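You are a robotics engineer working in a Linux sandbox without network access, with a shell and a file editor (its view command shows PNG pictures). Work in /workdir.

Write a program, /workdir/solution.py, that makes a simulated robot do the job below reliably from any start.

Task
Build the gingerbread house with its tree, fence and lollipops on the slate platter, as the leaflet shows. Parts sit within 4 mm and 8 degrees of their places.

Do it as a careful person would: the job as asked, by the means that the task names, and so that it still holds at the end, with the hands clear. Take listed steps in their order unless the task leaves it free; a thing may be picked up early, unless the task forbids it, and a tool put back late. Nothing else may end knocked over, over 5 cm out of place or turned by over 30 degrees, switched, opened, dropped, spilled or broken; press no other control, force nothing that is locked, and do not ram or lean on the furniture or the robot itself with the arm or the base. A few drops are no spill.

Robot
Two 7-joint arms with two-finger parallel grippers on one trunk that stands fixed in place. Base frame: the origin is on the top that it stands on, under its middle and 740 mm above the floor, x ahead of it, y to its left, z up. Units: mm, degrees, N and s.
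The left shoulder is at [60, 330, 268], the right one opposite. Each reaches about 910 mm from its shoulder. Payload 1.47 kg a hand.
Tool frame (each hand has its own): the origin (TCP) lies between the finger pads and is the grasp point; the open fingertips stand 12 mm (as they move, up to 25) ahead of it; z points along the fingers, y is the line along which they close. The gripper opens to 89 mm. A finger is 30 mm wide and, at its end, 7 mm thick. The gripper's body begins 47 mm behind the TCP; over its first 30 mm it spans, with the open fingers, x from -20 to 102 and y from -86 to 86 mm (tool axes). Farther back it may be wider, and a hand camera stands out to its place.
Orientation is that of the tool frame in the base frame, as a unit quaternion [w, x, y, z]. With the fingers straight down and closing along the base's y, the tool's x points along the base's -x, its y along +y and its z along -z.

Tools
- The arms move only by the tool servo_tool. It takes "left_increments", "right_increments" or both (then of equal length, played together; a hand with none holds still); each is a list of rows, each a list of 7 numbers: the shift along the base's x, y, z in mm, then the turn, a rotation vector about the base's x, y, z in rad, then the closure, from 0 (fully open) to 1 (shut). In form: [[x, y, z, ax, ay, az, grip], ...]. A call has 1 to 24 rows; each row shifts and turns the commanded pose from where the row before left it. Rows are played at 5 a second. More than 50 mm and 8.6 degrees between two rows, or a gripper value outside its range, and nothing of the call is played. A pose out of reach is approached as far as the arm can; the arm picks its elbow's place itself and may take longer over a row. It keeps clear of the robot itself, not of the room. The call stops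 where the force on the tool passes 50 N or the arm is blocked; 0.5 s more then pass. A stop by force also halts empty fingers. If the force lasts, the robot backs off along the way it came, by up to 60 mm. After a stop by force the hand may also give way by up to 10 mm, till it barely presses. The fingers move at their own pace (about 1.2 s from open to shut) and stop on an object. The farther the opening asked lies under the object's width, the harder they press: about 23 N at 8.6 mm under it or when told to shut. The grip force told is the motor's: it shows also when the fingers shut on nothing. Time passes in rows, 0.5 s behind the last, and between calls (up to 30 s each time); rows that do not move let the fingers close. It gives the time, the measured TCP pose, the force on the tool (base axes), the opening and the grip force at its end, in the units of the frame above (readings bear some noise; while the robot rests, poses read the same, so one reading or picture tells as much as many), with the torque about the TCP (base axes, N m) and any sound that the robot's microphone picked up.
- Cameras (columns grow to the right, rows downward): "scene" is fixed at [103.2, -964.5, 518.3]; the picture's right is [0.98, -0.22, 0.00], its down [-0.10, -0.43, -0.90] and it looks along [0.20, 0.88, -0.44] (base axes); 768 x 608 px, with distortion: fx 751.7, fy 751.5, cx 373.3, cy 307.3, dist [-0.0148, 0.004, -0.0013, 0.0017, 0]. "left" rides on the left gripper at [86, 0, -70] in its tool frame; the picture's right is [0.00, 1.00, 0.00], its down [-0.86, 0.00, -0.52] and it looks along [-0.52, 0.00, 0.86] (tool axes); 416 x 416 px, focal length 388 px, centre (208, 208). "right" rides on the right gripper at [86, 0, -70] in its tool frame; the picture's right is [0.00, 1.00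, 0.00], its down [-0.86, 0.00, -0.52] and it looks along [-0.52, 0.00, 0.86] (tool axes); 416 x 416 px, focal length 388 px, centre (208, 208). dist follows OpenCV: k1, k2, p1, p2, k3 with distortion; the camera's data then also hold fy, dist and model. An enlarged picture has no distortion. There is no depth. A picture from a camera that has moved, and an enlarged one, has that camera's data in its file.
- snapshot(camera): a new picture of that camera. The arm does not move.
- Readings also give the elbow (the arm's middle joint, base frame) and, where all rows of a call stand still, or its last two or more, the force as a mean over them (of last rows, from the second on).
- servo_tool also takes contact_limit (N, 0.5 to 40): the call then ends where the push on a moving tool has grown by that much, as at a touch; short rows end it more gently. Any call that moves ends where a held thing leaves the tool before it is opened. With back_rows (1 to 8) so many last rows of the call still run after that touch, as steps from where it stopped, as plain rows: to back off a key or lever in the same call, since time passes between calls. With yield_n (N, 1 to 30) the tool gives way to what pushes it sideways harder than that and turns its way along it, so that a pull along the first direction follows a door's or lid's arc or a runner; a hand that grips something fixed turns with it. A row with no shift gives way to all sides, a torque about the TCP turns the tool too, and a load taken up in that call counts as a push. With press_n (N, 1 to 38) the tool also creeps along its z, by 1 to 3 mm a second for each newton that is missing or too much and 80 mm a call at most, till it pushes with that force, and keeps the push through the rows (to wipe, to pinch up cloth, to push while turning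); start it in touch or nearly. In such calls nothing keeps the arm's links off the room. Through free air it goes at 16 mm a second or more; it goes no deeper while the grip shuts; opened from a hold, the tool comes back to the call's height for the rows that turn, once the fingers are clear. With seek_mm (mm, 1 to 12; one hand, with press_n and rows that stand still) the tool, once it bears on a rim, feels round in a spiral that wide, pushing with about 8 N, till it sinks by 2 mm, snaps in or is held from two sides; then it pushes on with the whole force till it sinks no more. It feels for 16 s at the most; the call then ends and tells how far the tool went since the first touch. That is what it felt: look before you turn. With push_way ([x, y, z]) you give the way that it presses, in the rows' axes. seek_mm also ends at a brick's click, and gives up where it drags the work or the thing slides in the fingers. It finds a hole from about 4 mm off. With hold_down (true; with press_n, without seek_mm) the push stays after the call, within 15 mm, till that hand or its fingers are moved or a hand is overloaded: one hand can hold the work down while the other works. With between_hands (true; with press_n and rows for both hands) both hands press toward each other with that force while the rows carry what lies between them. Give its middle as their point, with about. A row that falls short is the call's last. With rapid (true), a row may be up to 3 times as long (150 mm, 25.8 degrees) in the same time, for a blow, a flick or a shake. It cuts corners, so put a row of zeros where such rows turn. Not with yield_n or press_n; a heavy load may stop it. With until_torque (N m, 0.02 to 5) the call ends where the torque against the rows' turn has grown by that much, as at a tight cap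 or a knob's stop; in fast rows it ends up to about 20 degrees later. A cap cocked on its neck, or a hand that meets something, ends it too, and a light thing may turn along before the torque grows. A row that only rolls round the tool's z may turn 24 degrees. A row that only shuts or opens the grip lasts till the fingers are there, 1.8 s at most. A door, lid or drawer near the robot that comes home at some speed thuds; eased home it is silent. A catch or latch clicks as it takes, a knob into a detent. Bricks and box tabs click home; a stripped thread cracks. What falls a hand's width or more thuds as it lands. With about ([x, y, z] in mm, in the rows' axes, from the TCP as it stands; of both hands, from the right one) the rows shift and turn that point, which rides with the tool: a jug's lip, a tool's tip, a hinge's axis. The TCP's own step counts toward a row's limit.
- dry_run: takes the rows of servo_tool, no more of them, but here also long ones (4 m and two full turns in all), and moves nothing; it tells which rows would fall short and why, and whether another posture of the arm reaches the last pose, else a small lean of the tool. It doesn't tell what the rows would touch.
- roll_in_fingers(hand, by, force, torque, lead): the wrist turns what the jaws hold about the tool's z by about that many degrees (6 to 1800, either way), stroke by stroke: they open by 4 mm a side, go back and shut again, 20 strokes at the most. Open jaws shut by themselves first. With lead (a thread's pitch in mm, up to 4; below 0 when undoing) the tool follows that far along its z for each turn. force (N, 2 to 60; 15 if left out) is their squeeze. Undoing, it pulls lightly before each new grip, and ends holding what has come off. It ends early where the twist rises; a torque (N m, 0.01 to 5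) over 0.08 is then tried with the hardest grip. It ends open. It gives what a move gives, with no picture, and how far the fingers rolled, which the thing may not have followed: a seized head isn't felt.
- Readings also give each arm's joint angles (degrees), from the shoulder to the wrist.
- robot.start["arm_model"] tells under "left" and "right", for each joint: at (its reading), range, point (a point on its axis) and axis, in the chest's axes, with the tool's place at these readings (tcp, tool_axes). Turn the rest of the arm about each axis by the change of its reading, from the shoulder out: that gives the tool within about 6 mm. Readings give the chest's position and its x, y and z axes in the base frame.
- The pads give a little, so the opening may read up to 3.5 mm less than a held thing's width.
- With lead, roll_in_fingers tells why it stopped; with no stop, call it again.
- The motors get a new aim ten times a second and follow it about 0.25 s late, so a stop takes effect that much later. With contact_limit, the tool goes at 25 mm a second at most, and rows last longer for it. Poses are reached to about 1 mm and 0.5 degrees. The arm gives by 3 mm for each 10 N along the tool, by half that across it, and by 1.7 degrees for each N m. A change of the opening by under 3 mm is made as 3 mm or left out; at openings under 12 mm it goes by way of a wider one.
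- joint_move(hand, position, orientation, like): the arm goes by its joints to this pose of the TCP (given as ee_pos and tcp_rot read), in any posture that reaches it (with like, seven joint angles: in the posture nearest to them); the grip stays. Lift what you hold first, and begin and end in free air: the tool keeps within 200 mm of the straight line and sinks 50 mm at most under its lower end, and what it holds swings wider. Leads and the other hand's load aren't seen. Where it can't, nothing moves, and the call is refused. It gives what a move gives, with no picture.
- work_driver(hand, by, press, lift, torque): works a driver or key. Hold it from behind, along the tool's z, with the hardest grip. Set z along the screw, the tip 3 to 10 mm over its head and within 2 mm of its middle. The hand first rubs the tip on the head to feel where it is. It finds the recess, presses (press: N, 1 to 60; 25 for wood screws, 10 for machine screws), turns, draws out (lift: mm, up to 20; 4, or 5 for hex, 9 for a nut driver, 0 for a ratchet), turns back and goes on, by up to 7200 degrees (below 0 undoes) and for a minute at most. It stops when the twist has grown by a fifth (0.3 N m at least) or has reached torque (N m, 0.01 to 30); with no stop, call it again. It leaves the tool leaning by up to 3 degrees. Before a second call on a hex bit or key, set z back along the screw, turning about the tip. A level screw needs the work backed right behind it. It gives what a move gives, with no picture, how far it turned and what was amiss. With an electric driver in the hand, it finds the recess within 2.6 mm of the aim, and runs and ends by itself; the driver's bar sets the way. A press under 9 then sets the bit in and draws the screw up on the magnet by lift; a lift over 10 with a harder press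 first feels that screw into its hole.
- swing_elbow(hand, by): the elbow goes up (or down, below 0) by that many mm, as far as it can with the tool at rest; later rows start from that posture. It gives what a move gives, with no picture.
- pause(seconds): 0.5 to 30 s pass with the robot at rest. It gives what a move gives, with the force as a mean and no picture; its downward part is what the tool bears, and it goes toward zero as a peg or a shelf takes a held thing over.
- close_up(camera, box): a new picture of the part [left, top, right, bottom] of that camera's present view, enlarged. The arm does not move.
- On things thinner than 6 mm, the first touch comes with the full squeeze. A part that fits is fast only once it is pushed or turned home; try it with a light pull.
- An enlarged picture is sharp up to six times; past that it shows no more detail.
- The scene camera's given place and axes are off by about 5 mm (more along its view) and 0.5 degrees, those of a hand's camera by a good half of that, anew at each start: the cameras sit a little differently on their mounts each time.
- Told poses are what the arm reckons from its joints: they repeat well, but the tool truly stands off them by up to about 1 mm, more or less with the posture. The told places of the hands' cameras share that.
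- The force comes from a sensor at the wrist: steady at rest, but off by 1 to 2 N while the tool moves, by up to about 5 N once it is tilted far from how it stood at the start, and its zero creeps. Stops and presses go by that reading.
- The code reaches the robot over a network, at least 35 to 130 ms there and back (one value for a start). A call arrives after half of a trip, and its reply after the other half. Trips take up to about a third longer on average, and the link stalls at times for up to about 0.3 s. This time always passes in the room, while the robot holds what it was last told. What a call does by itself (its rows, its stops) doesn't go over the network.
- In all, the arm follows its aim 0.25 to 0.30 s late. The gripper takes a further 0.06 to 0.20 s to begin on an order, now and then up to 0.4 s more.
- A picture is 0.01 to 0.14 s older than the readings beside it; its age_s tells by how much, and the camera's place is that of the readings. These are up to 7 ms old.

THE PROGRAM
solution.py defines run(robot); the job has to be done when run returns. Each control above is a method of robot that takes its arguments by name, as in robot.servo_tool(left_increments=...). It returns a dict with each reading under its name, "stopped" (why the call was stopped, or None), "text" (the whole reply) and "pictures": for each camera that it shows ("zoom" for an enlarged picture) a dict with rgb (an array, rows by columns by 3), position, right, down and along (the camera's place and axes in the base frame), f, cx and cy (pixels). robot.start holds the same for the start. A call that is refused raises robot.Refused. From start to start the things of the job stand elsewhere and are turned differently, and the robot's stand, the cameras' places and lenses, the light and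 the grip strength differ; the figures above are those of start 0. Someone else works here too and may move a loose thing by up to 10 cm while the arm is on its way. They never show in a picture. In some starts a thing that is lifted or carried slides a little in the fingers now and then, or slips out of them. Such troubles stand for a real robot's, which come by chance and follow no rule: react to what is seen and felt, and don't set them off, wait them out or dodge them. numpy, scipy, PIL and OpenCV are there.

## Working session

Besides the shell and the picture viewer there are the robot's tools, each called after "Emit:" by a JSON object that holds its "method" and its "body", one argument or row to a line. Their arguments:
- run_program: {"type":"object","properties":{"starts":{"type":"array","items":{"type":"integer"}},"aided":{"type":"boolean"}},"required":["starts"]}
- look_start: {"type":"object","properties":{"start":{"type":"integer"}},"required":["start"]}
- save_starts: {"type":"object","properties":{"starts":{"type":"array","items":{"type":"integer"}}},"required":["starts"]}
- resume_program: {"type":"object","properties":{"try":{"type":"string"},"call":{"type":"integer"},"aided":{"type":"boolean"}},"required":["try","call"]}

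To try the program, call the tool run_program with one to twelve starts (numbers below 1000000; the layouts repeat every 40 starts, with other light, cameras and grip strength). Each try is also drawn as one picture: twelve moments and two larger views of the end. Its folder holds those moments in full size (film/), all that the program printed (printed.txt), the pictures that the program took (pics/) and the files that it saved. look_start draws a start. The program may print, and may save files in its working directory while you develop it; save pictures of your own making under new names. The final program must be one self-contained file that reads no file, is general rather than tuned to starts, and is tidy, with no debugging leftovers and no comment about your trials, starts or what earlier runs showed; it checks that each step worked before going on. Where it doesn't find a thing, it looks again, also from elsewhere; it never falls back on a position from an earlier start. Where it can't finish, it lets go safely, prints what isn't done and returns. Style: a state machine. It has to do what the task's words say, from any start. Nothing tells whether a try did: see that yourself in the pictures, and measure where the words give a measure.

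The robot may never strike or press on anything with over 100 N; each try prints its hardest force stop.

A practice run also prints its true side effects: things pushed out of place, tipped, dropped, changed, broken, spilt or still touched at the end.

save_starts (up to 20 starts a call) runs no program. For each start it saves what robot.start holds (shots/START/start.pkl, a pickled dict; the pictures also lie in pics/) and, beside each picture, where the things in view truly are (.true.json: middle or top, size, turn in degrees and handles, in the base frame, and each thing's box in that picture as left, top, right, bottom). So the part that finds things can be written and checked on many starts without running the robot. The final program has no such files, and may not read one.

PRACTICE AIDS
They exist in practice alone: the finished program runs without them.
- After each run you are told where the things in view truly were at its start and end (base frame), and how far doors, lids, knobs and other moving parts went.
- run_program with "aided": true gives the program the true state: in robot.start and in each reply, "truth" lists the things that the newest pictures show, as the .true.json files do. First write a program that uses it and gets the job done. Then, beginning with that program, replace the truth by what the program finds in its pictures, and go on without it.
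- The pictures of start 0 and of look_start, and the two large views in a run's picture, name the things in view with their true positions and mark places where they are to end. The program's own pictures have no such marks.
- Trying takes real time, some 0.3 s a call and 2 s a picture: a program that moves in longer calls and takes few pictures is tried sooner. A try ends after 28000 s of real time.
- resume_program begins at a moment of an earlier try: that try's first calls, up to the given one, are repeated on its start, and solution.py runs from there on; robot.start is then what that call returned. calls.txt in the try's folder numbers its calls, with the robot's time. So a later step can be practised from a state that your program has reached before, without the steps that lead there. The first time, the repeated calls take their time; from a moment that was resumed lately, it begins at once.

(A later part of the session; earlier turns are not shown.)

```bash
cd /workdir; ls; ls dev dev/src dev/x; wc -l dev/src/*; ls runs | tail -30
```

```text
__pycache__
dev
pics
runs
shots
solution.py
start0
dev:
base.py
build.py
col.py
feas.py
feas2.py
feas3.py
g1.png
g11.png
g26.png
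g5.png
geo.py
grid.py
lay.py
lay.txt
leaf.png
lib.py
m1.png
m2.png
mk.sh
mont.py
ortho.py
rect.py
showlog.py
src
src_bak1
t1.py
t2.py
t3.py
t4.py
t5.py
t6.py
t7.py
t8.py
vf.py
x

dev/src:
01_geom.py
02_parts.py
03_arm.py
04_scene.py
05_rig.py
06_view.py
07_fit.py
08_find.py
09_plan.py
10_stock.py
11_machine.py

dev/x:
aided.py
common.py
dev.py
exp1.py
exp2.py
exp3.py
exp4.py
survey.py
truth.py
viz.py
  100 dev/src/01_geom.py
  241 dev/src/02_parts.py
  188 dev/src/03_arm.py
  159 dev/src/04_scene.py
  122 dev/src/05_rig.py
   90 dev/src/06_view.py
  169 dev/src/07_fit.py
  139 dev/src/08_find.py
  141 dev/src/09_plan.py
  157 dev/src/10_stock.py
  232 dev/src/11_machine.py
 1738 total
008_start29
008_start3
008_start8
009_start0
009_start3
010_start0
010_start1
010_start10
010_start12
010_start2
010_start3
010_start4
010_start5
011_start0
011_start3
011_start5
011_start6
012_start10
013_start10
014_start10
015_start10
016_start10
017_start10
018_start10
019_start0
019_start10
019_start3
019_start4
020_start10
021_start10
```

```bash
cd /workdir/dev; cat src/01_geom.py src/02_parts.py src/03_arm.py
```

```text
"""Builds the gingerbread house, tree, fence and lollipops on the slate platter.

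Every thing has a solid model. The models are fitted to the hand cameras' pictures to learn
where things are, and they keep the arms clear of those things. A state machine takes the
parts in the leaflet's order: find, pick, carry, line up, insert, check.
Lengths are in mm, angles in degrees, poses are 4 x 4 matrices in the base frame.
"""
import collections
import itertools

import cv2
import numpy as np
from scipy.spatial.transform import Rotation

# ----------------------------------------------------------------------------- geometry

X, Y, Z = np.eye(3)


def unit(v):
    v = np.asarray(v, float)
    return v / np.maximum(np.linalg.norm(v, axis=-1, keepdims=True), 1e-9)


def dot(a, b):
    return (a * b).sum(-1)


def frame(rotation=np.eye(3), origin=(0, 0, 0)):
    pose = np.eye(4)
    pose[:3, :3] = rotation
    pose[:3, 3] = origin
    return pose


def shift(x=0.0, y=0.0, z=0.0):
    return frame(origin=(x, y, z))


def turn(axis, degrees):
    return frame(Rotation.from_rotvec(np.radians(degrees) * unit(axis)).as_matrix())


def inverse(pose):
    return frame(pose[:3, :3].T, -pose[:3, :3].T @ pose[:3, 3])


def apply(pose, points):
    return np.asarray(points, float) @ pose[:3, :3].T + pose[:3, 3]


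def moved(pose, by):
    return frame(pose[:3, :3], pose[:3, 3] + by)


def rotation_vector(start, end):
    return Rotation.from_matrix(end[:3, :3] @ start[:3, :3].T).as_rotvec()


def gap(a, b):
    """Distance and angle between two poses."""
    return np.linalg.norm(a[:3, 3] - b[:3, 3]), np.degrees(np.linalg.norm(rotation_vector(a, b)))


def blend(start, end, share):
    rotation = Rotation.from_rotvec(share * rotation_vector(start, end)).as_matrix()
    return frame(rotation @ start[:3, :3], (1 - share) * start[:3, 3] + share * end[:3, 3])


def angle_between(a, b):
    return np.degrees(np.arccos(np.clip(dot(unit(a), unit(b)), -1, 1)))


def angle_about(axis, a, b):
    """The turn about an axis, in radians, that brings direction a nearest to b."""
    return np.arctan2(dot(axis, np.cross(a, b)), dot(a, b) - dot(axis, a) * dot(axis, b))


def spin(axis, radians):
    """Rotation matrices about one axis, one for each angle."""
    k = np.cross(np.eye(3), axis)
    a = np.asarray(radians)[..., None, None]
    return np.eye(3) + np.sin(a) * k + (1 - np.cos(a)) * (k @ k)


def heading(degrees):
    return np.array([np.cos(np.radians(degrees)), np.sin(np.radians(degrees)), 0.0])


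def bearing(v):
    return np.degrees(np.arctan2(v[1], v[0]))


def z_along(direction, origin):
    """A pose whose z is the direction and whose y is level."""
    z = unit(direction)
    y = unit(np.cross(Z, z)) if abs(z[2]) < 0.99999 else Y
    return frame(np.column_stack([np.cross(y, z), y, z]), origin)


# ----------------------------------------------------------------------------- solids
# A solid gives distance(points), negative inside, and its edges. An edge sample is a row of
# centre, tangent, mean normal, cosine of the normals' spread and the radius it is rounded by.


def edge(centre, tangent, normal, spread, radius):
    return [*centre, *unit(tangent), *unit(normal), np.cos(np.radians(spread)), radius]


def along_line(a, b, step):
    count = max(1, int(round(np.linalg.norm(b - a) / step)))
    return [a + (b - a) * (i + 0.5) / count for i in range(count)]


class Block:
    """A box with rounded edges; a ball or a rod where the rounding takes up its size."""

    def __init__(self, centre, size, radius=0.0, colour=None):
        self.centre, self.radius, self.colour = np.array(centre, float), radius, colour
        self.core = np.maximum(np.array(size) / 2 - radius, 0)
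        self.bounds = [self.centre - self.core - radius, self.centre + self.core + radius]

    def distance(self, points):
        d = np.abs(points - self.centre) - self.core
        return np.linalg.norm(np.maximum(d, 0), axis=-1) + np.minimum(d.max(-1), 0) - self.radius

    def edges(self):
        rows = []
        for i in np.flatnonzero(self.core > 0.5):
            t, u, v = np.roll(np.eye(3), -i, axis=0)
            for su, sv in itertools.product((-1, 1), repeat=2):
                middle = self.centre + self.core * (su * u + sv * v)
                for c in along_line(middle - self.core * t, middle + self.core * t, 2.5):
                    rows.append(edge(c, t, su * u + sv * v, 45, self.radius))
        if not self.core.any():
            for t in np.random.default_rng(0).normal(size=(30, 3)):
                rows.append(edge(self.centre, t, Z, 180, self.radius))
        return rows


class Turned:
    """A solid of revolution about z, given by (height, radius) pairs from below."""

    def __init__(self, profile, colour=None, place=np.eye(4)):
        self.heights, self.radii = np.array(profile, float).T
        self.colour, self.place = colour, place
        sides = (-self.radii.max(), self.radii.max())
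        self.bounds = apply(place, list(itertools.product(sides, sides, self.heights)))

    def distance(self, points):
        p = apply(inverse(self.place), points)
        across = np.hypot(p[..., 0], p[..., 1]) - np.interp(p[..., 2], self.heights, self.radii)
        up = np.maximum(self.heights[0] - p[..., 2], p[..., 2] - self.heights[-1])
        inside = np.minimum(np.maximum(across, up), 0)
        return np.hypot(np.maximum(across, 0), np.maximum(up, 0)) + inside

    def edges(self):
        rows = []
        turning = self.place[:3, :3]
        for c in along_line(self.heights[0] * Z, self.heights[-1] * Z, 2.0):
            radius = np.interp(c[2], self.heights, self.radii)
            rows.append(edge(apply(self.place, c), turning @ Z, Z, 180, radius))
        slopes = [-90, *np.degrees(np.arctan2(-np.diff(self.radii), np.diff(self.heights))), 90]
        for height, radius, below, above in zip(self.heights, self.radii, slopes, slopes[1:]):
            slope = np.radians(below + above) / 2
            for out in map(heading, range(0, 360, 40 if radius < 4 else 20)):
                rows.append(edge(apply(self.place, radius * out + height * Z), turning @ np.cross(Z, out),
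                                 turning @ (out * np.cos(slope) + Z * np.sin(slope)), (above - below) / 2, 0))
        return rows


class Biscuit:
    """A flat shape in the x-z plane, given by the half of its outline on the +x side."""

    HALF_THICKNESS, BEVEL, CELL, BORDER = 3.0, 0.7, 0.25, 12.0
    colour = "biscuit"

    def __init__(self, half):
        self.outline = np.array(half + [(-x, z) for x, z in half[::-1] if x > 0], float)
        self.bounds = [(x, y, z) for x, z in self.outline for y in (-self.HALF_THICKNESS, self.HALF_THICKNESS)]
        self.low = self.outline.min(0) - self.BORDER
        self.high = self.outline.max(0) + self.BORDER
        columns, rows = np.round((self.high - self.low) / self.CELL).astype(int) + 1
        inside = np.zeros((rows, columns), np.uint8)
        cv2.fillPoly(inside, [np.round((self.outline - self.low) / self.CELL).astype(np.int32)], 1)
        self.field = self.CELL * (cv2.distanceTransform(1 - inside, cv2.DIST_L2, 5)
                                  - cv2.distanceTransform(inside, cv2.DIST_L2, 5))

    def flat_distance(self, xz):
        near = np.clip(xz, self.low, self.high)
        cell = ((near - self.low) / self.CELL + 0.5).astype(int)
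        beyond = xz - near
        return self.field[cell[..., 1], cell[..., 0]] + np.hypot(beyond[..., 0], beyond[..., 1])

    def distance(self, points):
        flat = self.flat_distance(points[..., ::2])
        off = np.abs(points[..., 1]) - self.HALF_THICKNESS
        inside = np.minimum(np.maximum(flat, off), 0)
        return np.hypot(np.maximum(flat, 0), np.maximum(off, 0)) + inside

    def edges(self):
        corners = np.insert(self.outline, 1, 0, axis=1)
        ways = unit(np.roll(corners, -1, axis=0) - corners)
        outs = np.cross(Y, ways)
        depth = self.HALF_THICKNESS - self.BEVEL
        rows = []
        for i, (a, t, out) in enumerate(zip(corners, ways, outs)):
            for c in along_line(a, corners[(i + 1) % len(corners)], 2.5):
                for side in (-Y, Y):
                    rows.append(edge(c - self.BEVEL * out + depth * side, t, out + side, 45, self.BEVEL))
            if dot(ways[i - 1], out) > 0.1:
                middle, spread = unit(out + outs[i - 1]), angle_between(out, outs[i - 1]) / 2
                c = a - middle * self.BEVEL / np.cos(np.radians(min(spread, 60)))
                rows += [edge(c + y * Y, Y, middle, spread, self.BEVEL) for y in (-1.5, 0, 1.5)]
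        return rows


class Model:
    """The solids of one thing in its own frame."""

    def __init__(self, *solids):
        self.solids = solids
        bounds = np.vstack([solid.bounds for solid in solids])
        self.low, self.high = bounds.min(0), bounds.max(0)
        self.edges = {}
        for solid in solids:
            if solid.colour:
                self.edges[solid.colour] = np.array([*self.edges.get(solid.colour, []), *solid.edges()])

    def distance(self, points):
        return np.min([solid.distance(points) for solid in self.solids], axis=0)

    def spheres(self):
        """Spheres (x, y, z, radius) that trace the thing while it is carried."""
        rows = np.vstack(list(self.edges.values()))
        rows = rows[::max(1, len(rows) // 60)]
        return np.column_stack([rows[:, :3], rows[:, 10]])


# ----------------------------------------------------------------------------- the things

SLATE_TOP = 12.0
RACK_FLOOR = 8.0
RACK_PITCH = 38.0
ROOF_PITCH = 35.0
BALL_RADIUS = 9.5
STEM_LENGTH = 42.5
HOUSE = np.array([18.0, 45.0, SLATE_TOP])
TREE = np.array([35.0, -78.4, SLATE_TOP])
FENCE = np.array([-52.1, -75.2, SLATE_TOP])
MOUNDS = [np.array([-64.0, y, SLATE_TOP]) for y in (85.0, 5.0)]
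MOUND_HEIGHT = 12.0


def icing():
    """The piped beads: a channel and two end stops for each biscuit that stands on the slate."""
    def bead(at, dx, dy, size_x, size_y):
        return Block(at + (dx, dy, 3.2), (size_x, size_y, 6.9), 3.0, "icing")

    beads = []
    for s in (-1, 1):
        for wall in (HOUSE + 36 * Y, HOUSE - 36 * Y):
            beads += [bead(wall, 0, 6.7 * s, 54.5, 6.9), bead(wall, 54.0 * s, 0, 6.9, 14.3)]
        beads += [bead(FENCE, 6.7 * s, 0, 6.9, 60.4), bead(FENCE, 0, 39.0 * s, 14.3, 6.9)]
        beads += [bead(TREE, 6.7 * s, y, 6.9, 16.1) for y in (-16, 16)]
        beads.append(bead(TREE, 0, 32.0 * s, 14.3, 6.9))
    return beads


def rack(channels, *others):
    rails = [Block((RACK_PITCH * (1.5 - i) + 7 * s, 0, 12.5), (6, 114, 9)) for i in range(channels) for s in (-1, 1)]
    return Model(Block((0, 0, RACK_FLOOR / 2), (145, 124, RACK_FLOOR), 0.5, "wood"), *rails, *others)


GABLE = [(30.6, 0), (32.4, 4), (32.4, 29), (39.6, 29), (39.6, 4), (41.4, 0), (50, 0), (50, 37),
         (51.3, 42), (59.2, 53.3), (54.2, 56.9), (49.9, 52.3), (0, 87)]
BRANCHES = [(28, 0), (28, 8), (18, 24), (22.5, 24), (13, 43), (16.7, 43)]
STRIPES = [-50, *np.linspace(-44.55, 44.55, 12), 50]
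GUMDROP = Turned([(3, 8), (13, 7.8), (18, 4.5)], "gumdrop", turn(X, -90))

MODELS = {
    "platter": Model(Block((0, 0, SLATE_TOP / 2), (170.6, 250.6, SLATE_TOP), 1.5, "slate"), *icing(),
                     *[Turned([(0, 11.2), (7, 10.5), (MOUND_HEIGHT, 7.5)], "icing", shift(*m)) for m in MOUNDS]),
    "wall rack": rack(4),
    "garden rack": rack(3, Block((-57, 0, 15.5), (20, 72, 15))),
    "stick rest": Model(Block((0, 0, 3), (80, 26, 6)), *[Block((x, 0, 6), (10, 26, 12)) for x in (-30, 30)]),
    "wall": Model(Biscuit([(50, 0), (50, 56), (41.4, 56), (39.6, 52), (39.6, 27), (32.4, 27), (32.4, 52),
                           (30.6, 56)])),
    "door gable": Model(Biscuit([(6, 36.5), (11, 28.4), (11, 0)] + GABLE)),
    "back gable": Model(Biscuit(GABLE)),
    "forked tree": Model(Biscuit(BRANCHES + [(9.4, 58), (5.5, 58), (3.7, 54), (3.7, 29)])),
    "pointed tree": Model(Biscuit([(3.7, 31), (3.7, 4), (5.5, 0)] + BRANCHES + [(1.6, 74)])),
    "fence": Model(Biscuit([(35, 0), (35, 28), (28, 35), (21, 28), (14, 35), (7, 28), (0, 35)])),
    "roof": Model(Biscuit([(54, -29.5), (54, 29.5)]), GUMDROP),
    "candy stick": Model(*[Turned([(a, 6), (b, 6)], colour)
                           for a, b, colour in zip(STRIPES, STRIPES[1:], itertools.cycle(("white", "candy")))]),
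    "lollipop": Model(Block((0, 0, 0), [2 * BALL_RADIUS] * 3, BALL_RADIUS, "candy"),
                      Turned([(-STEM_LENGTH, 1.0), (2 - STEM_LENGTH, 2.25), (-BALL_RADIUS, 2.25)], "white")),
    "leaflet": Model(Block((0, 0, 163), (2, 420, 326), 0.0, "paper")),
    "trunk": Model(Turned([(0, 48), (85, 48)]), Block((-28, 0, 97), (196, 52, 28)),
                   Turned([(0, 20), (900, 20)], None, shift(-10, 0, 105) @ turn(Y, -17))),
    "arm foot": Model(Turned([(0, 64), (12, 64)])),
    "finger": Model(Block((0, 3.6, -23), (31, 8, 47)), Block((0, 9, -36), (20, 10, 48))),
}


def roof_place(side):
    """The roof panel on the left (1) or right (-1) slope, its eave near the gables' hooks."""
    return shift(*(HOUSE + 87 * Z)) @ turn(X, -side * ROOF_PITCH) @ shift(0, side * 31.0, 3) @ turn(X, 90)


ACROSS = turn(Z, 90)

# How the kit is packed: the biscuits of each rack, channel by channel.
PACKING = {"wall rack": ["back gable", "door gable", "wall", "wall"],
           "garden rack": ["pointed tree", "forked tree", "fence"]}
CHANNELS = [shift(RACK_PITCH * (1.5 - i), 0, RACK_FLOOR) @ ACROSS for i in range(4)]


class Step:
    """A step of the leaflet: a kind of part, its pose on the platter and the height it is let down from."""

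    def __init__(self, name, kind, pose, height):
        self.name, self.kind, self.pose, self.height = name, kind, pose, height


STEPS = [
    Step("right wall", "wall", shift(*(HOUSE - 36 * Y)), 13),
    Step("left wall", "wall", shift(*(HOUSE + 36 * Y)), 13),
    Step("back gable", "back gable", shift(*(HOUSE + 36 * X)) @ ACROSS, 63),
    Step("door gable", "door gable", shift(*(HOUSE - 36 * X)) @ ACROSS, 63),
    Step("left roof", "roof", roof_place(1), 14),
    Step("right roof", "roof", roof_place(-1), 14),
    Step("candy stick", "candy stick", shift(*(HOUSE + 94.5 * Z)) @ turn(Y, 90), 14),
    Step("forked tree", "forked tree", shift(*TREE) @ ACROSS, 13),
    Step("pointed tree", "pointed tree", shift(*TREE), 65),
    Step("fence", "fence", shift(*FENCE) @ ACROSS, 13),
    Step("left lollipop", "lollipop", shift(*(MOUNDS[0] + STEM_LENGTH * Z)), 19),
    Step("right lollipop", "lollipop", shift(*(MOUNDS[1] + STEM_LENGTH * Z)), 19),
]
KIT = collections.Counter(step.kind for step in STEPS)
# ----------------------------------------------------------------------------- the arms

FULL_OPENING = 89.0
POINTING_DOWN = turn(Y, 180)
CAMERA_MOUNT = shift(86, 0, -70) @ turn(Y, -31.2) @ turn(Z, 90)


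def tip_reach(opening):
    """How far the fingertips stand ahead of the TCP."""
    return np.sqrt(55.0 ** 2 - (opening / 2 - 8.5) ** 2) - 30.05


def hand_spheres(opening):
    """Spheres (x, y, z, radius) in the tool frame that fill the hand; the fingers come first."""
    half, tip = opening / 2, tip_reach(opening)
    rows = []
    for s in (-1, 1):
        rows += [(x, s * (half + 3.5), tip - z, 3.5) for x in (-11.5, -4, 4, 11.5) for z in (3.5, 10.5)]
        rows += [(x, s * (half + 6.5), tip - z, 6.5) for x in (-8.5, 0, 8.5) for z in (18, 28, 38)]
    for s in (-1, 1):
        rows += [(x, s * (half + y), tip - z, 8) for x in (-7, 7) for y, z in ((10, 45), (24, 60))]
        rows += [(0, s * (0.8 * half + 43), -45 - 0.4 * half, 12)]
        rows += [(0, s * 27, -67, 26), (0, s * 22, -100, 31), (0, s * 12, -132, 38)]
    rows += [(0, 0, -67, 26), (0, 0, -170, 43), (0, 0, -210, 43), (0, 0, -250, 45)]
    rows += [(-46, 0, -103, 25), (62, 0, -107, 10), (93, 0, -82, 23)]
    return np.array(rows, float)


FINGER_SPHERES = 34


def place_spheres(pose, spheres):
    return np.column_stack([apply(pose, spheres[:, :3]), spheres[:, 3]])


def sphere_gap(a, b):
    """The least gap between two sets of spheres, for each leading index of a."""
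    d = np.linalg.norm(a[..., :, None, :3] - b[..., None, :, :3], axis=-1)
    return (d - a[..., :, None, 3] - b[..., None, :, 3]).min((-1, -2))


class Arm:
    """Kinematics and state of one arm."""

    def __init__(self, start, side):
        model = start["arm_model"][side]
        chest = frame(np.array(start["chest axes"]).T, start["chest position"])
        self.side = side
        self.zero = np.array(model["at"], float)
        self.limits = np.array(model["range"], float)
        self.limits[1, 0] = -75            # the upper arm is not to lean far back
        self.limits[5, 0] = 8              # nor the wrist to straighten and flip over
        self.points = apply(chest, model["point"])
        self.axes = unit(np.array(model["axis"]) @ chest[:3, :3].T)
        self.rest = chest @ frame(Rotation.from_matrix(np.array(model["tool_axes"]).T).as_matrix(), model["tcp"])
        self.shoulder = self.points[0]
        shoulder, _, top, elbow, wrist = self.points[:5]
        back = self.axes[4] * np.sign(dot(self.axes[4], elbow - wrist))
        self.body = [(1, shoulder + s * 40 * self.axes[1], 54) for s in (-1, 1)]
        self.body += [(2, shoulder + (top - shoulder) * k, 56) for k in (0.25, 0.5, 0.75)]
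        self.body += [(2, elbow + s * 35 * self.axes[3], 54) for s in (-1, 1)]
        self.body += [(3, wrist + back * d, r) for d, r in ((310, 52), (240, 50), (170, 46), (100, 46))]
        self.body += [(4, wrist + s * 25 * self.axes[5], 46) for s in (-1, 1)]
        self.column = np.array([(*shoulder[:2], z, 54) for z in range(0, 270, 30)], float)
        self.correction = np.eye(4)        # the true camera in the frame of the told one
        self.calibrated = False
        self.closure = 0.0
        self.shunned = []                  # postures that the robot would not take
        self.held = None                   # the thing in the fingers
        self.grip = None                   # and its pose in the tool frame
        self.read(start)

    def read(self, reply):
        w, x, y, z = reply[self.side + "_tcp_rot"]
        self.tool = frame(Rotation.from_quat([x, y, z, w]).as_matrix(), reply[self.side + "_ee_pos"])
        self.joints = np.array(reply[self.side + "_joint angles"], float)
        self.opening = float(np.clip(reply[self.side + "_width"], 0, FULL_OPENING))
        self.squeeze = reply[self.side + "_finger_force"]
        if self.held is not None:
            self.held.pose = self.tool @ self.grip

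    def hold(self, thing):
        """Notes that a thing is in the fingers, at its present pose."""
        thing.ride(None)
        self.held, self.grip = thing, inverse(self.tool) @ thing.pose

    def links(self, postures):
        """How each of the seven links is displaced from the model's posture."""
        pose, out = np.tile(np.eye(4), (len(postures), 1, 1)), []
        for i in range(7):
            step = np.tile(np.eye(4), (len(postures), 1, 1))
            step[:, :3, :3] = spin(self.axes[i], np.radians(postures[:, i] - self.zero[i]))
            step[:, :3, 3] = self.points[i] - step[:, :3, :3] @ self.points[i]
            pose = pose @ step
            out.append(pose)
        return out

    def tool_at(self, posture):
        return self.links(posture[None])[6][0] @ self.rest

    def spheres(self, postures, hand):
        """The links' spheres and the given spheres of the tool frame, at each posture."""
        links = self.links(postures)
        body = np.stack([links[i] @ np.append(p, 1) for i, p, _ in self.body], axis=1)
        body[..., 3] = [r for _, _, r in self.body]
        tools = links[6] @ self.rest
        centres = hand[:, :3] @ tools[:, :3, :3].transpose(0, 2, 1) + tools[:, None, :3, 3]
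        radii = np.broadcast_to(hand[:, 3:], (len(postures), len(hand), 1))
        return body, np.concatenate([centres, radii], axis=-1)

    def load(self):
        """The spheres of the hand and of what it holds, in the tool frame."""
        spheres = hand_spheres(self.opening)
        if self.held is None:
            return spheres
        return np.vstack([spheres, place_spheres(self.grip, self.held.model.spheres())])

    def volume(self, load, posture=None):
        """The spheres of the whole arm, with the given ones of the tool frame."""
        body, hand = self.spheres((self.joints if posture is None else posture)[None], load)
        return np.vstack([self.column, body[0], hand[0]])

    def postures(self, tool):
        """All postures that reach a tool pose, for last-joint angles a degree apart."""
        a, s, w0, e0 = self.axes, self.shoulder, self.points[4], self.points[3]
        last = np.arange(self.limits[6, 0] + 5, self.limits[6, 1] - 4)
        whole = tool @ inverse(self.rest)
        wrist_turn = whole[:3, :3] @ spin(a[6], -np.radians(last - self.zero[6]))
        reach = wrist_turn @ (w0 - self.points[6]) + apply(whole, self.points[6]) - s
        upper, fore = s - e0, w0 - e0
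        cosine = (dot(upper, upper) + dot(fore, fore) - dot(reach, reach)) \
            / (2 * np.linalg.norm(upper) * np.linalg.norm(fore))
        inner = angle_about(a[3], upper, fore)
        bend = np.sign(inner) * np.arccos(np.clip(cosine, -1, 1)) - inner
        elbow_turn = spin(a[3], bend)
        u0, f0 = unit(elbow_turn @ fore - upper), elbow_turn @ a[4]
        u, sixth = unit(reach), wrist_turn @ a[5]
        cone = dot(u0, f0)[:, None]
        across = sixth - dot(sixth, u)[:, None] * u
        share = -cone * dot(sixth, u)[:, None] / np.maximum(np.linalg.norm(across, axis=1, keepdims=True), 1e-9)
        remainder = 1 - cone ** 2 - share ** 2
        possible = (np.abs(cosine) < 0.96) & (remainder[:, 0] > 0)

        def basis(first, second):
            third = unit(np.cross(first, second))
            return np.stack([first, np.cross(third, first), third], axis=-1)

        found = []
        for side, flip in itertools.product((-1, 1), repeat=2):
            f = cone * u + share * unit(across) + side * np.sqrt(np.abs(remainder)) * np.cross(u, unit(across))
            arm_turn = basis(u, f) @ basis(u0, f0).transpose(0, 2, 1)
            third = arm_turn @ a[2]
            second = flip * unit(np.cross(a[0], third))
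            first = angle_about(a[0], a[1], second)
            change = [first, angle_about(second, spin(a[0], first) @ a[2], third),
                      angle_about(third, second, arm_turn @ a[1]), bend,
                      angle_about(f, arm_turn @ elbow_turn @ a[5], sixth),
                      angle_about(sixth, f, wrist_turn @ a[6]) - angle_about(a[5], a[4], a[6])]
            q = np.column_stack([np.degrees(change).T + self.zero[:6], last])
            middle = self.limits.mean(1)
            found.append(((q - middle + 180) % 360 - 180 + middle)[possible])
        q = np.vstack(found)
        return q[((q > self.limits[:, 0] + 3) & (q < self.limits[:, 1] - 3)).all(1)]

    def follow(self, posture, tool):
        """The posture that the arm comes to from this one at a nearby tool pose, or None."""
        for _ in range(12):
            links = np.array(self.links(posture[None]))[:, 0]
            now = links[6] @ self.rest
            error = np.concatenate([(tool - now)[:3, 3] / 300, rotation_vector(now, tool)])
            if np.abs(error).max() < 1e-3:
                return posture if (np.abs(posture - self.limits.mean(1)) < np.ptp(self.limits, axis=1) / 2 - 2).all() else None
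            axes = dot(links[:, :3, :3], self.axes[:, None])
            points = dot(links[:, :3, :3], self.points[:, None]) + links[:, :3, 3]
            effect = np.hstack([np.cross(axes, now[:3, 3] - points) / 300, axes])
            step = effect @ np.linalg.solve(effect.T @ effect + 2e-3 * np.eye(6), error)
            posture = posture + np.degrees(step) * min(1, 0.3 / np.abs(step).max())
        return None

    def awkwardness(self, q):
        """Small for an arm with its elbow up and its joints well within their ranges."""
        spare = np.minimum(q - self.limits[:, 0], self.limits[:, 1] - q)
        spare[:, 3] = np.minimum(2 * spare[:, 3], q[:, 3] - 35)
        return ((np.maximum(25 - spare, 0) / 15) ** 2).sum(1) + (q[:, 2] / 70) ** 2 + (q[:, 4] / 110) ** 2 \
            + (q[:, 1] * np.sin(np.radians(q[:, 2])) / 35) ** 2 \
            + sum(5.0 * (np.abs(q - posture).max(1) < 20) for posture in self.shunned)
```

```bash
cd /workdir/dev; cat src/04_scene.py src/05_rig.py
```

```text
# ----------------------------------------------------------------------------- the room


class Thing:
    """Something on the table, with the pose it was last seen at. It moves with its base, if it has one."""

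    def __init__(self, kind, pose, base=None):
        self.kind, self.model, self.base = kind, MODELS[kind], base
        self.pose = pose
        self.step = None    # the step that it serves, once it is in its place

    @property
    def pose(self):
        return self.offset if self.base is None else self.base.pose @ self.offset

    @pose.setter
    def pose(self, pose):
        self.offset = pose if self.base is None else inverse(self.base.pose) @ pose

    def ride(self, base):
        pose, self.base = self.pose, base
        self.pose = pose

    @property
    def middle(self):
        return apply(self.pose, (self.model.low + self.model.high) / 2)

    def distance(self, points):
        """Signed distance of points from the thing; from far away, that from its bounds."""
        p = apply(inverse(self.pose), points)
        d = np.linalg.norm(np.maximum(np.maximum(self.model.low - p, p - self.model.high), 0), axis=-1)
        near = d < 90
        if near.any():
            d[near] = self.model.distance(p[near])
        return d


def fingers(tool, opening):
    return [Thing("finger", tool @ turn(Z, a) @ shift(0, opening / 2, tip_reach(opening))) for a in (0, 180)]


ROOM = {"x": (-150, 700), "y": (-800, 510), "z": (0, 900)}
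TRAVEL_MARGIN = 20.0


def room_gap(spheres, things):
    """For each sphere, the gap to the table, the room's bounds and the things."""
    low, high = np.array(list(ROOM.values()), float).T
    centres = spheres[..., :3]
    d = np.minimum(centres - low, high - centres).min(-1)
    for thing in things:
        d = np.minimum(d, thing.distance(centres))
    return d - spheres[..., 3]


def hand_slack(tool, opening, things):
    """How much room the hand has beyond what it needs: little at the fingers, more behind."""
    d = room_gap(place_spheres(tool, hand_spheres(opening)), things)
    return d[:FINGER_SPHERES].min() - 0.3, d[FINGER_SPHERES:].min() - 4


def arm_gap(arm, postures, load, things, others):
    """At each posture, how much room the links have, and the arm beyond what the robot keeps from itself."""
    body, hand = arm.spheres(postures, load)
    links = room_gap(body[:, 2:], things).min(1) - 10
    root = np.concatenate([np.tile(arm.column, (len(postures), 1, 1)), body[:, :4]], axis=1)
    own = np.minimum(sphere_gap(hand, root) - 26, sphere_gap(body[:, 10:], root) - 31)
    other = np.minimum(sphere_gap(hand, others) - 45, sphere_gap(body, others) - 25)
    return np.min([links, own, other], axis=0)


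def plan_reach(arm, tools, opening, things, others):
    """The cost and first posture of a straight run through tool poses, or None."""
    stops = [tools[0]]
    for a, b in zip(tools, tools[1:]):
        count = int(np.ceil(max(gap(a, b)[0] / 25, gap(a, b)[1] / 10, 1)))
        stops += [blend(a, b, (i + 1) / count) for i in range(count)]
    fingers = body = 20.0
    for tool in stops[::-1]:
        slack = hand_slack(tool, opening, things)
        fingers, body = min(fingers, slack[0]), min(body, slack[1])
        if min(fingers, body) < 0:
            return None
    load = hand_spheres(opening)
    options = arm.postures(tools[-1])
    options = options[np.argsort(arm.awkwardness(options))]
    options = options[arm.awkwardness(options) < 9][::4][:40]
    if not len(options):
        return None
    room = arm_gap(arm, options, load, things, others)
    costs = np.where(room < 0, np.inf, arm.awkwardness(options) + 2 * np.maximum(1 - room / 20, 0))
    if not np.isfinite(costs.min()):
        return None
    chain = [options[np.argmin(costs)]]
    for tool in stops[-2::-1]:
        chain.append(arm.follow(chain[-1], tool))
        if chain[-1] is None:
            return None
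    chain = np.array(chain)
    if arm_gap(arm, chain, load, things, others).min() < 0:
        return None
    return max(costs.min(), arm.awkwardness(chain).max()) + 1.5 * (1 - body / 20), chain[-1]


def plan_route(arm, goal, things, others, detour=0):
    """Postures that lead clear of everything from where the arm is to the goal, or None.

    Each detour above 1 gives another, roundabout route.
    """
    start, load = arm.joints, arm.load()

    def gaps(postures):
        hand = arm.spheres(postures, load)[1]
        least = np.minimum(room_gap(hand, things).min(1), arm_gap(arm, postures, load, things, others) + 15)
        return least, hand[:, 0, :3]

    end_gaps, ends = gaps(np.array([start, goal]))

    def clear(a, b):
        """The margin may shrink toward the route's ends, to what there is."""
        least, tips = gaps(np.linspace(a, b, int(np.abs(b - a).max() / 2.5) + 2))
        allowed = end_gaps - 2 + 0.12 * np.linalg.norm(tips[:, None] - ends, axis=-1)
        return (least >= np.minimum(allowed.min(1), TRAVEL_MARGIN)).all()

    def shortened(route):
        if detour > 1:
            return route[1:]
        kept, i = [], 0
        while i < len(route) - 1:
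            i = next(j for j in range(len(route) - 1, i, -1) if j == i + 1 or clear(route[i], route[j]))
            kept.append(route[i])
        return kept

    if end_gaps[1] < 0:
        return None
    if detour < 2 and clear(start, goal):
        return [goal]
    tools = [arm.tool_at(q) for q in (start, goal)]
    for height in min(tool[2, 3] for tool in tools) + np.array([25, 50, 75, 100, 135, 180, 240] * (detour < 2)):
        vias = [arm.follow(q, moved(tool, max(height - tool[2, 3], 0) * Z)) for q, tool in zip((start, goal), tools)]
        if all(q is not None for q in vias) and clear(*vias) and clear(start, vias[0]) and clear(vias[1], goal):
            return shortened([start, *vias, goal])
    random = np.random.default_rng(detour)
    trees = [[[start]], [[goal]]]
    for _ in range(150):
        aim = start + (goal - start) * random.uniform() + random.normal(size=7) * (30, 20, 10, 25, 20, 25, 25)
        aim = np.clip(aim - (0, 12, 0, 0, 0, -10, 0), arm.limits[:, 0] + 10, arm.limits[:, 1] - 10)
        grown = []
        for tree in trees:
            branch = min(tree, key=lambda b: np.linalg.norm((b[-1] - aim)[:6]))
            for share in (1.0, 0.4):
                step = branch[-1] + share * (aim - branch[-1])
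                if clear(branch[-1], step):
                    tree.append(branch + [step])
                    grown += [tree[-1]] * (share == 1.0)
                    break
        if len(grown) == 2:
            return shortened(grown[0] + grown[1][-2::-1])
    return None
# ----------------------------------------------------------------------------- motion


class Trouble(Exception):
    """A step did not work."""


class NoWay(Trouble):
    """An arm can't get where it is to go."""


PARKED = {"left": shift(360, 380, 400) @ turn(Z, 170) @ POINTING_DOWN,
          "right": shift(300, -520, 400) @ turn(Z, 170) @ POINTING_DOWN}
SLACK_GRIP = 1.0    # a lesser squeeze means that the fingers are empty
MAX_ROWS = 24


class Rig:
    """The robot's controls, with the state of both arms kept up to date."""

    def __init__(self, robot):
        self.robot = robot
        self.arms = {side: Arm(robot.start, side) for side in ("left", "right")}
        self.parking, self.parked_volume = {}, {}
        for side, arm in self.arms.items():
            options = arm.postures(PARKED[side])
            self.parking[side] = options[np.argmin(arm.awkwardness(options))]
            self.parked_volume[side] = arm.volume(hand_spheres(FULL_OPENING), self.parking[side])

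    def other(self, arm):
        return self.arms["left" if arm.side == "right" else "right"]

    def other_volume(self, arm, parked=False):
        other = self.other(arm)
        return self.parked_volume[other.side] if parked else other.volume(other.load())

    def call(self, control, **arguments):
        try:
            reply = getattr(self.robot, control)(**arguments)
        except self.robot.Refused as refusal:
            raise NoWay(f"{control} was refused: {refusal}")
        for arm in self.arms.values():
            arm.read(reply)
        if any(arm.held is not None and arm.squeeze < SLACK_GRIP for arm in self.arms.values()):
            raise Trouble("the part has left the fingers")
        return reply["stopped"]

    def rest(self, seconds=0.8):
        self.call("pause", seconds=seconds)

    def jaws(self, arm, opening):
        arm.closure = float(np.clip(1 - opening / FULL_OPENING, 0, 1))
        self.call("servo_tool", **{arm.side + "_increments": [[0, 0, 0, 0, 0, 0, arm.closure]]})

    def glide(self, arm, tools, pace=25.0, **options):
        """Straight moves through tool poses, at most pace mm a row. Tells why it stopped, or None."""
        rows = []
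        for a, b in zip([arm.tool, *tools], tools):
            distance, angle = gap(a, b)
            count = int(np.ceil(max(distance / pace, angle / 7.5, 1)))
            step = np.concatenate([b[:3, 3] - a[:3, 3], rotation_vector(a, b)]) / count
            rows += [step.tolist() + [arm.closure]] * count
        for first in range(0, len(rows), MAX_ROWS):
            stopped = self.call("servo_tool", **{arm.side + "_increments": rows[first:first + MAX_ROWS]}, **options)
            if stopped:
                return stopped
        return None

    def can_glide(self, arm, tool):
        """Whether the robot would take the tool straight to a pose."""
        step = np.concatenate([tool[:3, 3] - arm.tool[:3, 3], rotation_vector(arm.tool, tool)]) / 4
        reply = self.robot.dry_run(**{arm.side + "_increments": [step.tolist() + [arm.closure]] * 4})
        return "short by" not in reply["text"]

    def move(self, arm, tools, pace=25.0):
        """Like glide, through free air."""
        stopped = self.glide(arm, tools, pace)
        if stopped or gap(arm.tool, tools[-1])[0] > 6:
            raise Trouble(f"the {arm.side} arm fell short: {stopped}")

    def swing(self, arm, posture):
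        """A move by the joints, in halves where the tool would stray far from a straight line."""
        tips = np.array([arm.tool_at(q)[:3, 3] for q in np.linspace(arm.joints, posture, 9)])
        astray = np.linalg.norm(tips - np.linspace(tips[0], tips[-1], 9), axis=1).max()
        if astray > 120 or tips[:, 2].min() < min(tips[0, 2], tips[-1, 2]) - 25:
            self.swing(arm, (arm.joints + posture) / 2)
        tool = arm.tool_at(posture)
        x, y, z, w = Rotation.from_matrix(tool[:3, :3]).as_quat().tolist()
        stopped = self.call("joint_move", hand=arm.side, position=tool[:3, 3].tolist(),
                            orientation=[w, x, y, z], like=posture.tolist())
        if stopped:
            raise Trouble(f"the {arm.side} arm was stopped: {stopped}")

    def travel(self, arm, posture, things):
        """Brings an arm to a posture, clear of everything."""
        for detour in range(4):
            route = plan_route(arm, posture, things, self.other_volume(arm), detour)
            if route is None:
                break
            try:
                for stop in route:
                    if np.abs(stop - arm.joints).max() > 1:
                        self.swing(arm, stop)
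                    if np.abs(stop - arm.joints).max() > 15:
                        raise NoWay("the arm chose another posture")
                return
            except NoWay:
                continue
        arm.shunned.append(posture)
        raise NoWay(f"no free way for the {arm.side} arm")

    def park(self, arm, things):
        """Takes an arm out of the way; the other one goes first where it bars the way."""
        other = self.other(arm)
        if np.abs(arm.joints - self.parking[arm.side]).max() > 8:
            try:
                self.travel(arm, self.parking[arm.side], things)
            except NoWay:
                self.travel(other, self.parking[other.side], things)
                self.travel(arm, self.parking[arm.side], things)
```

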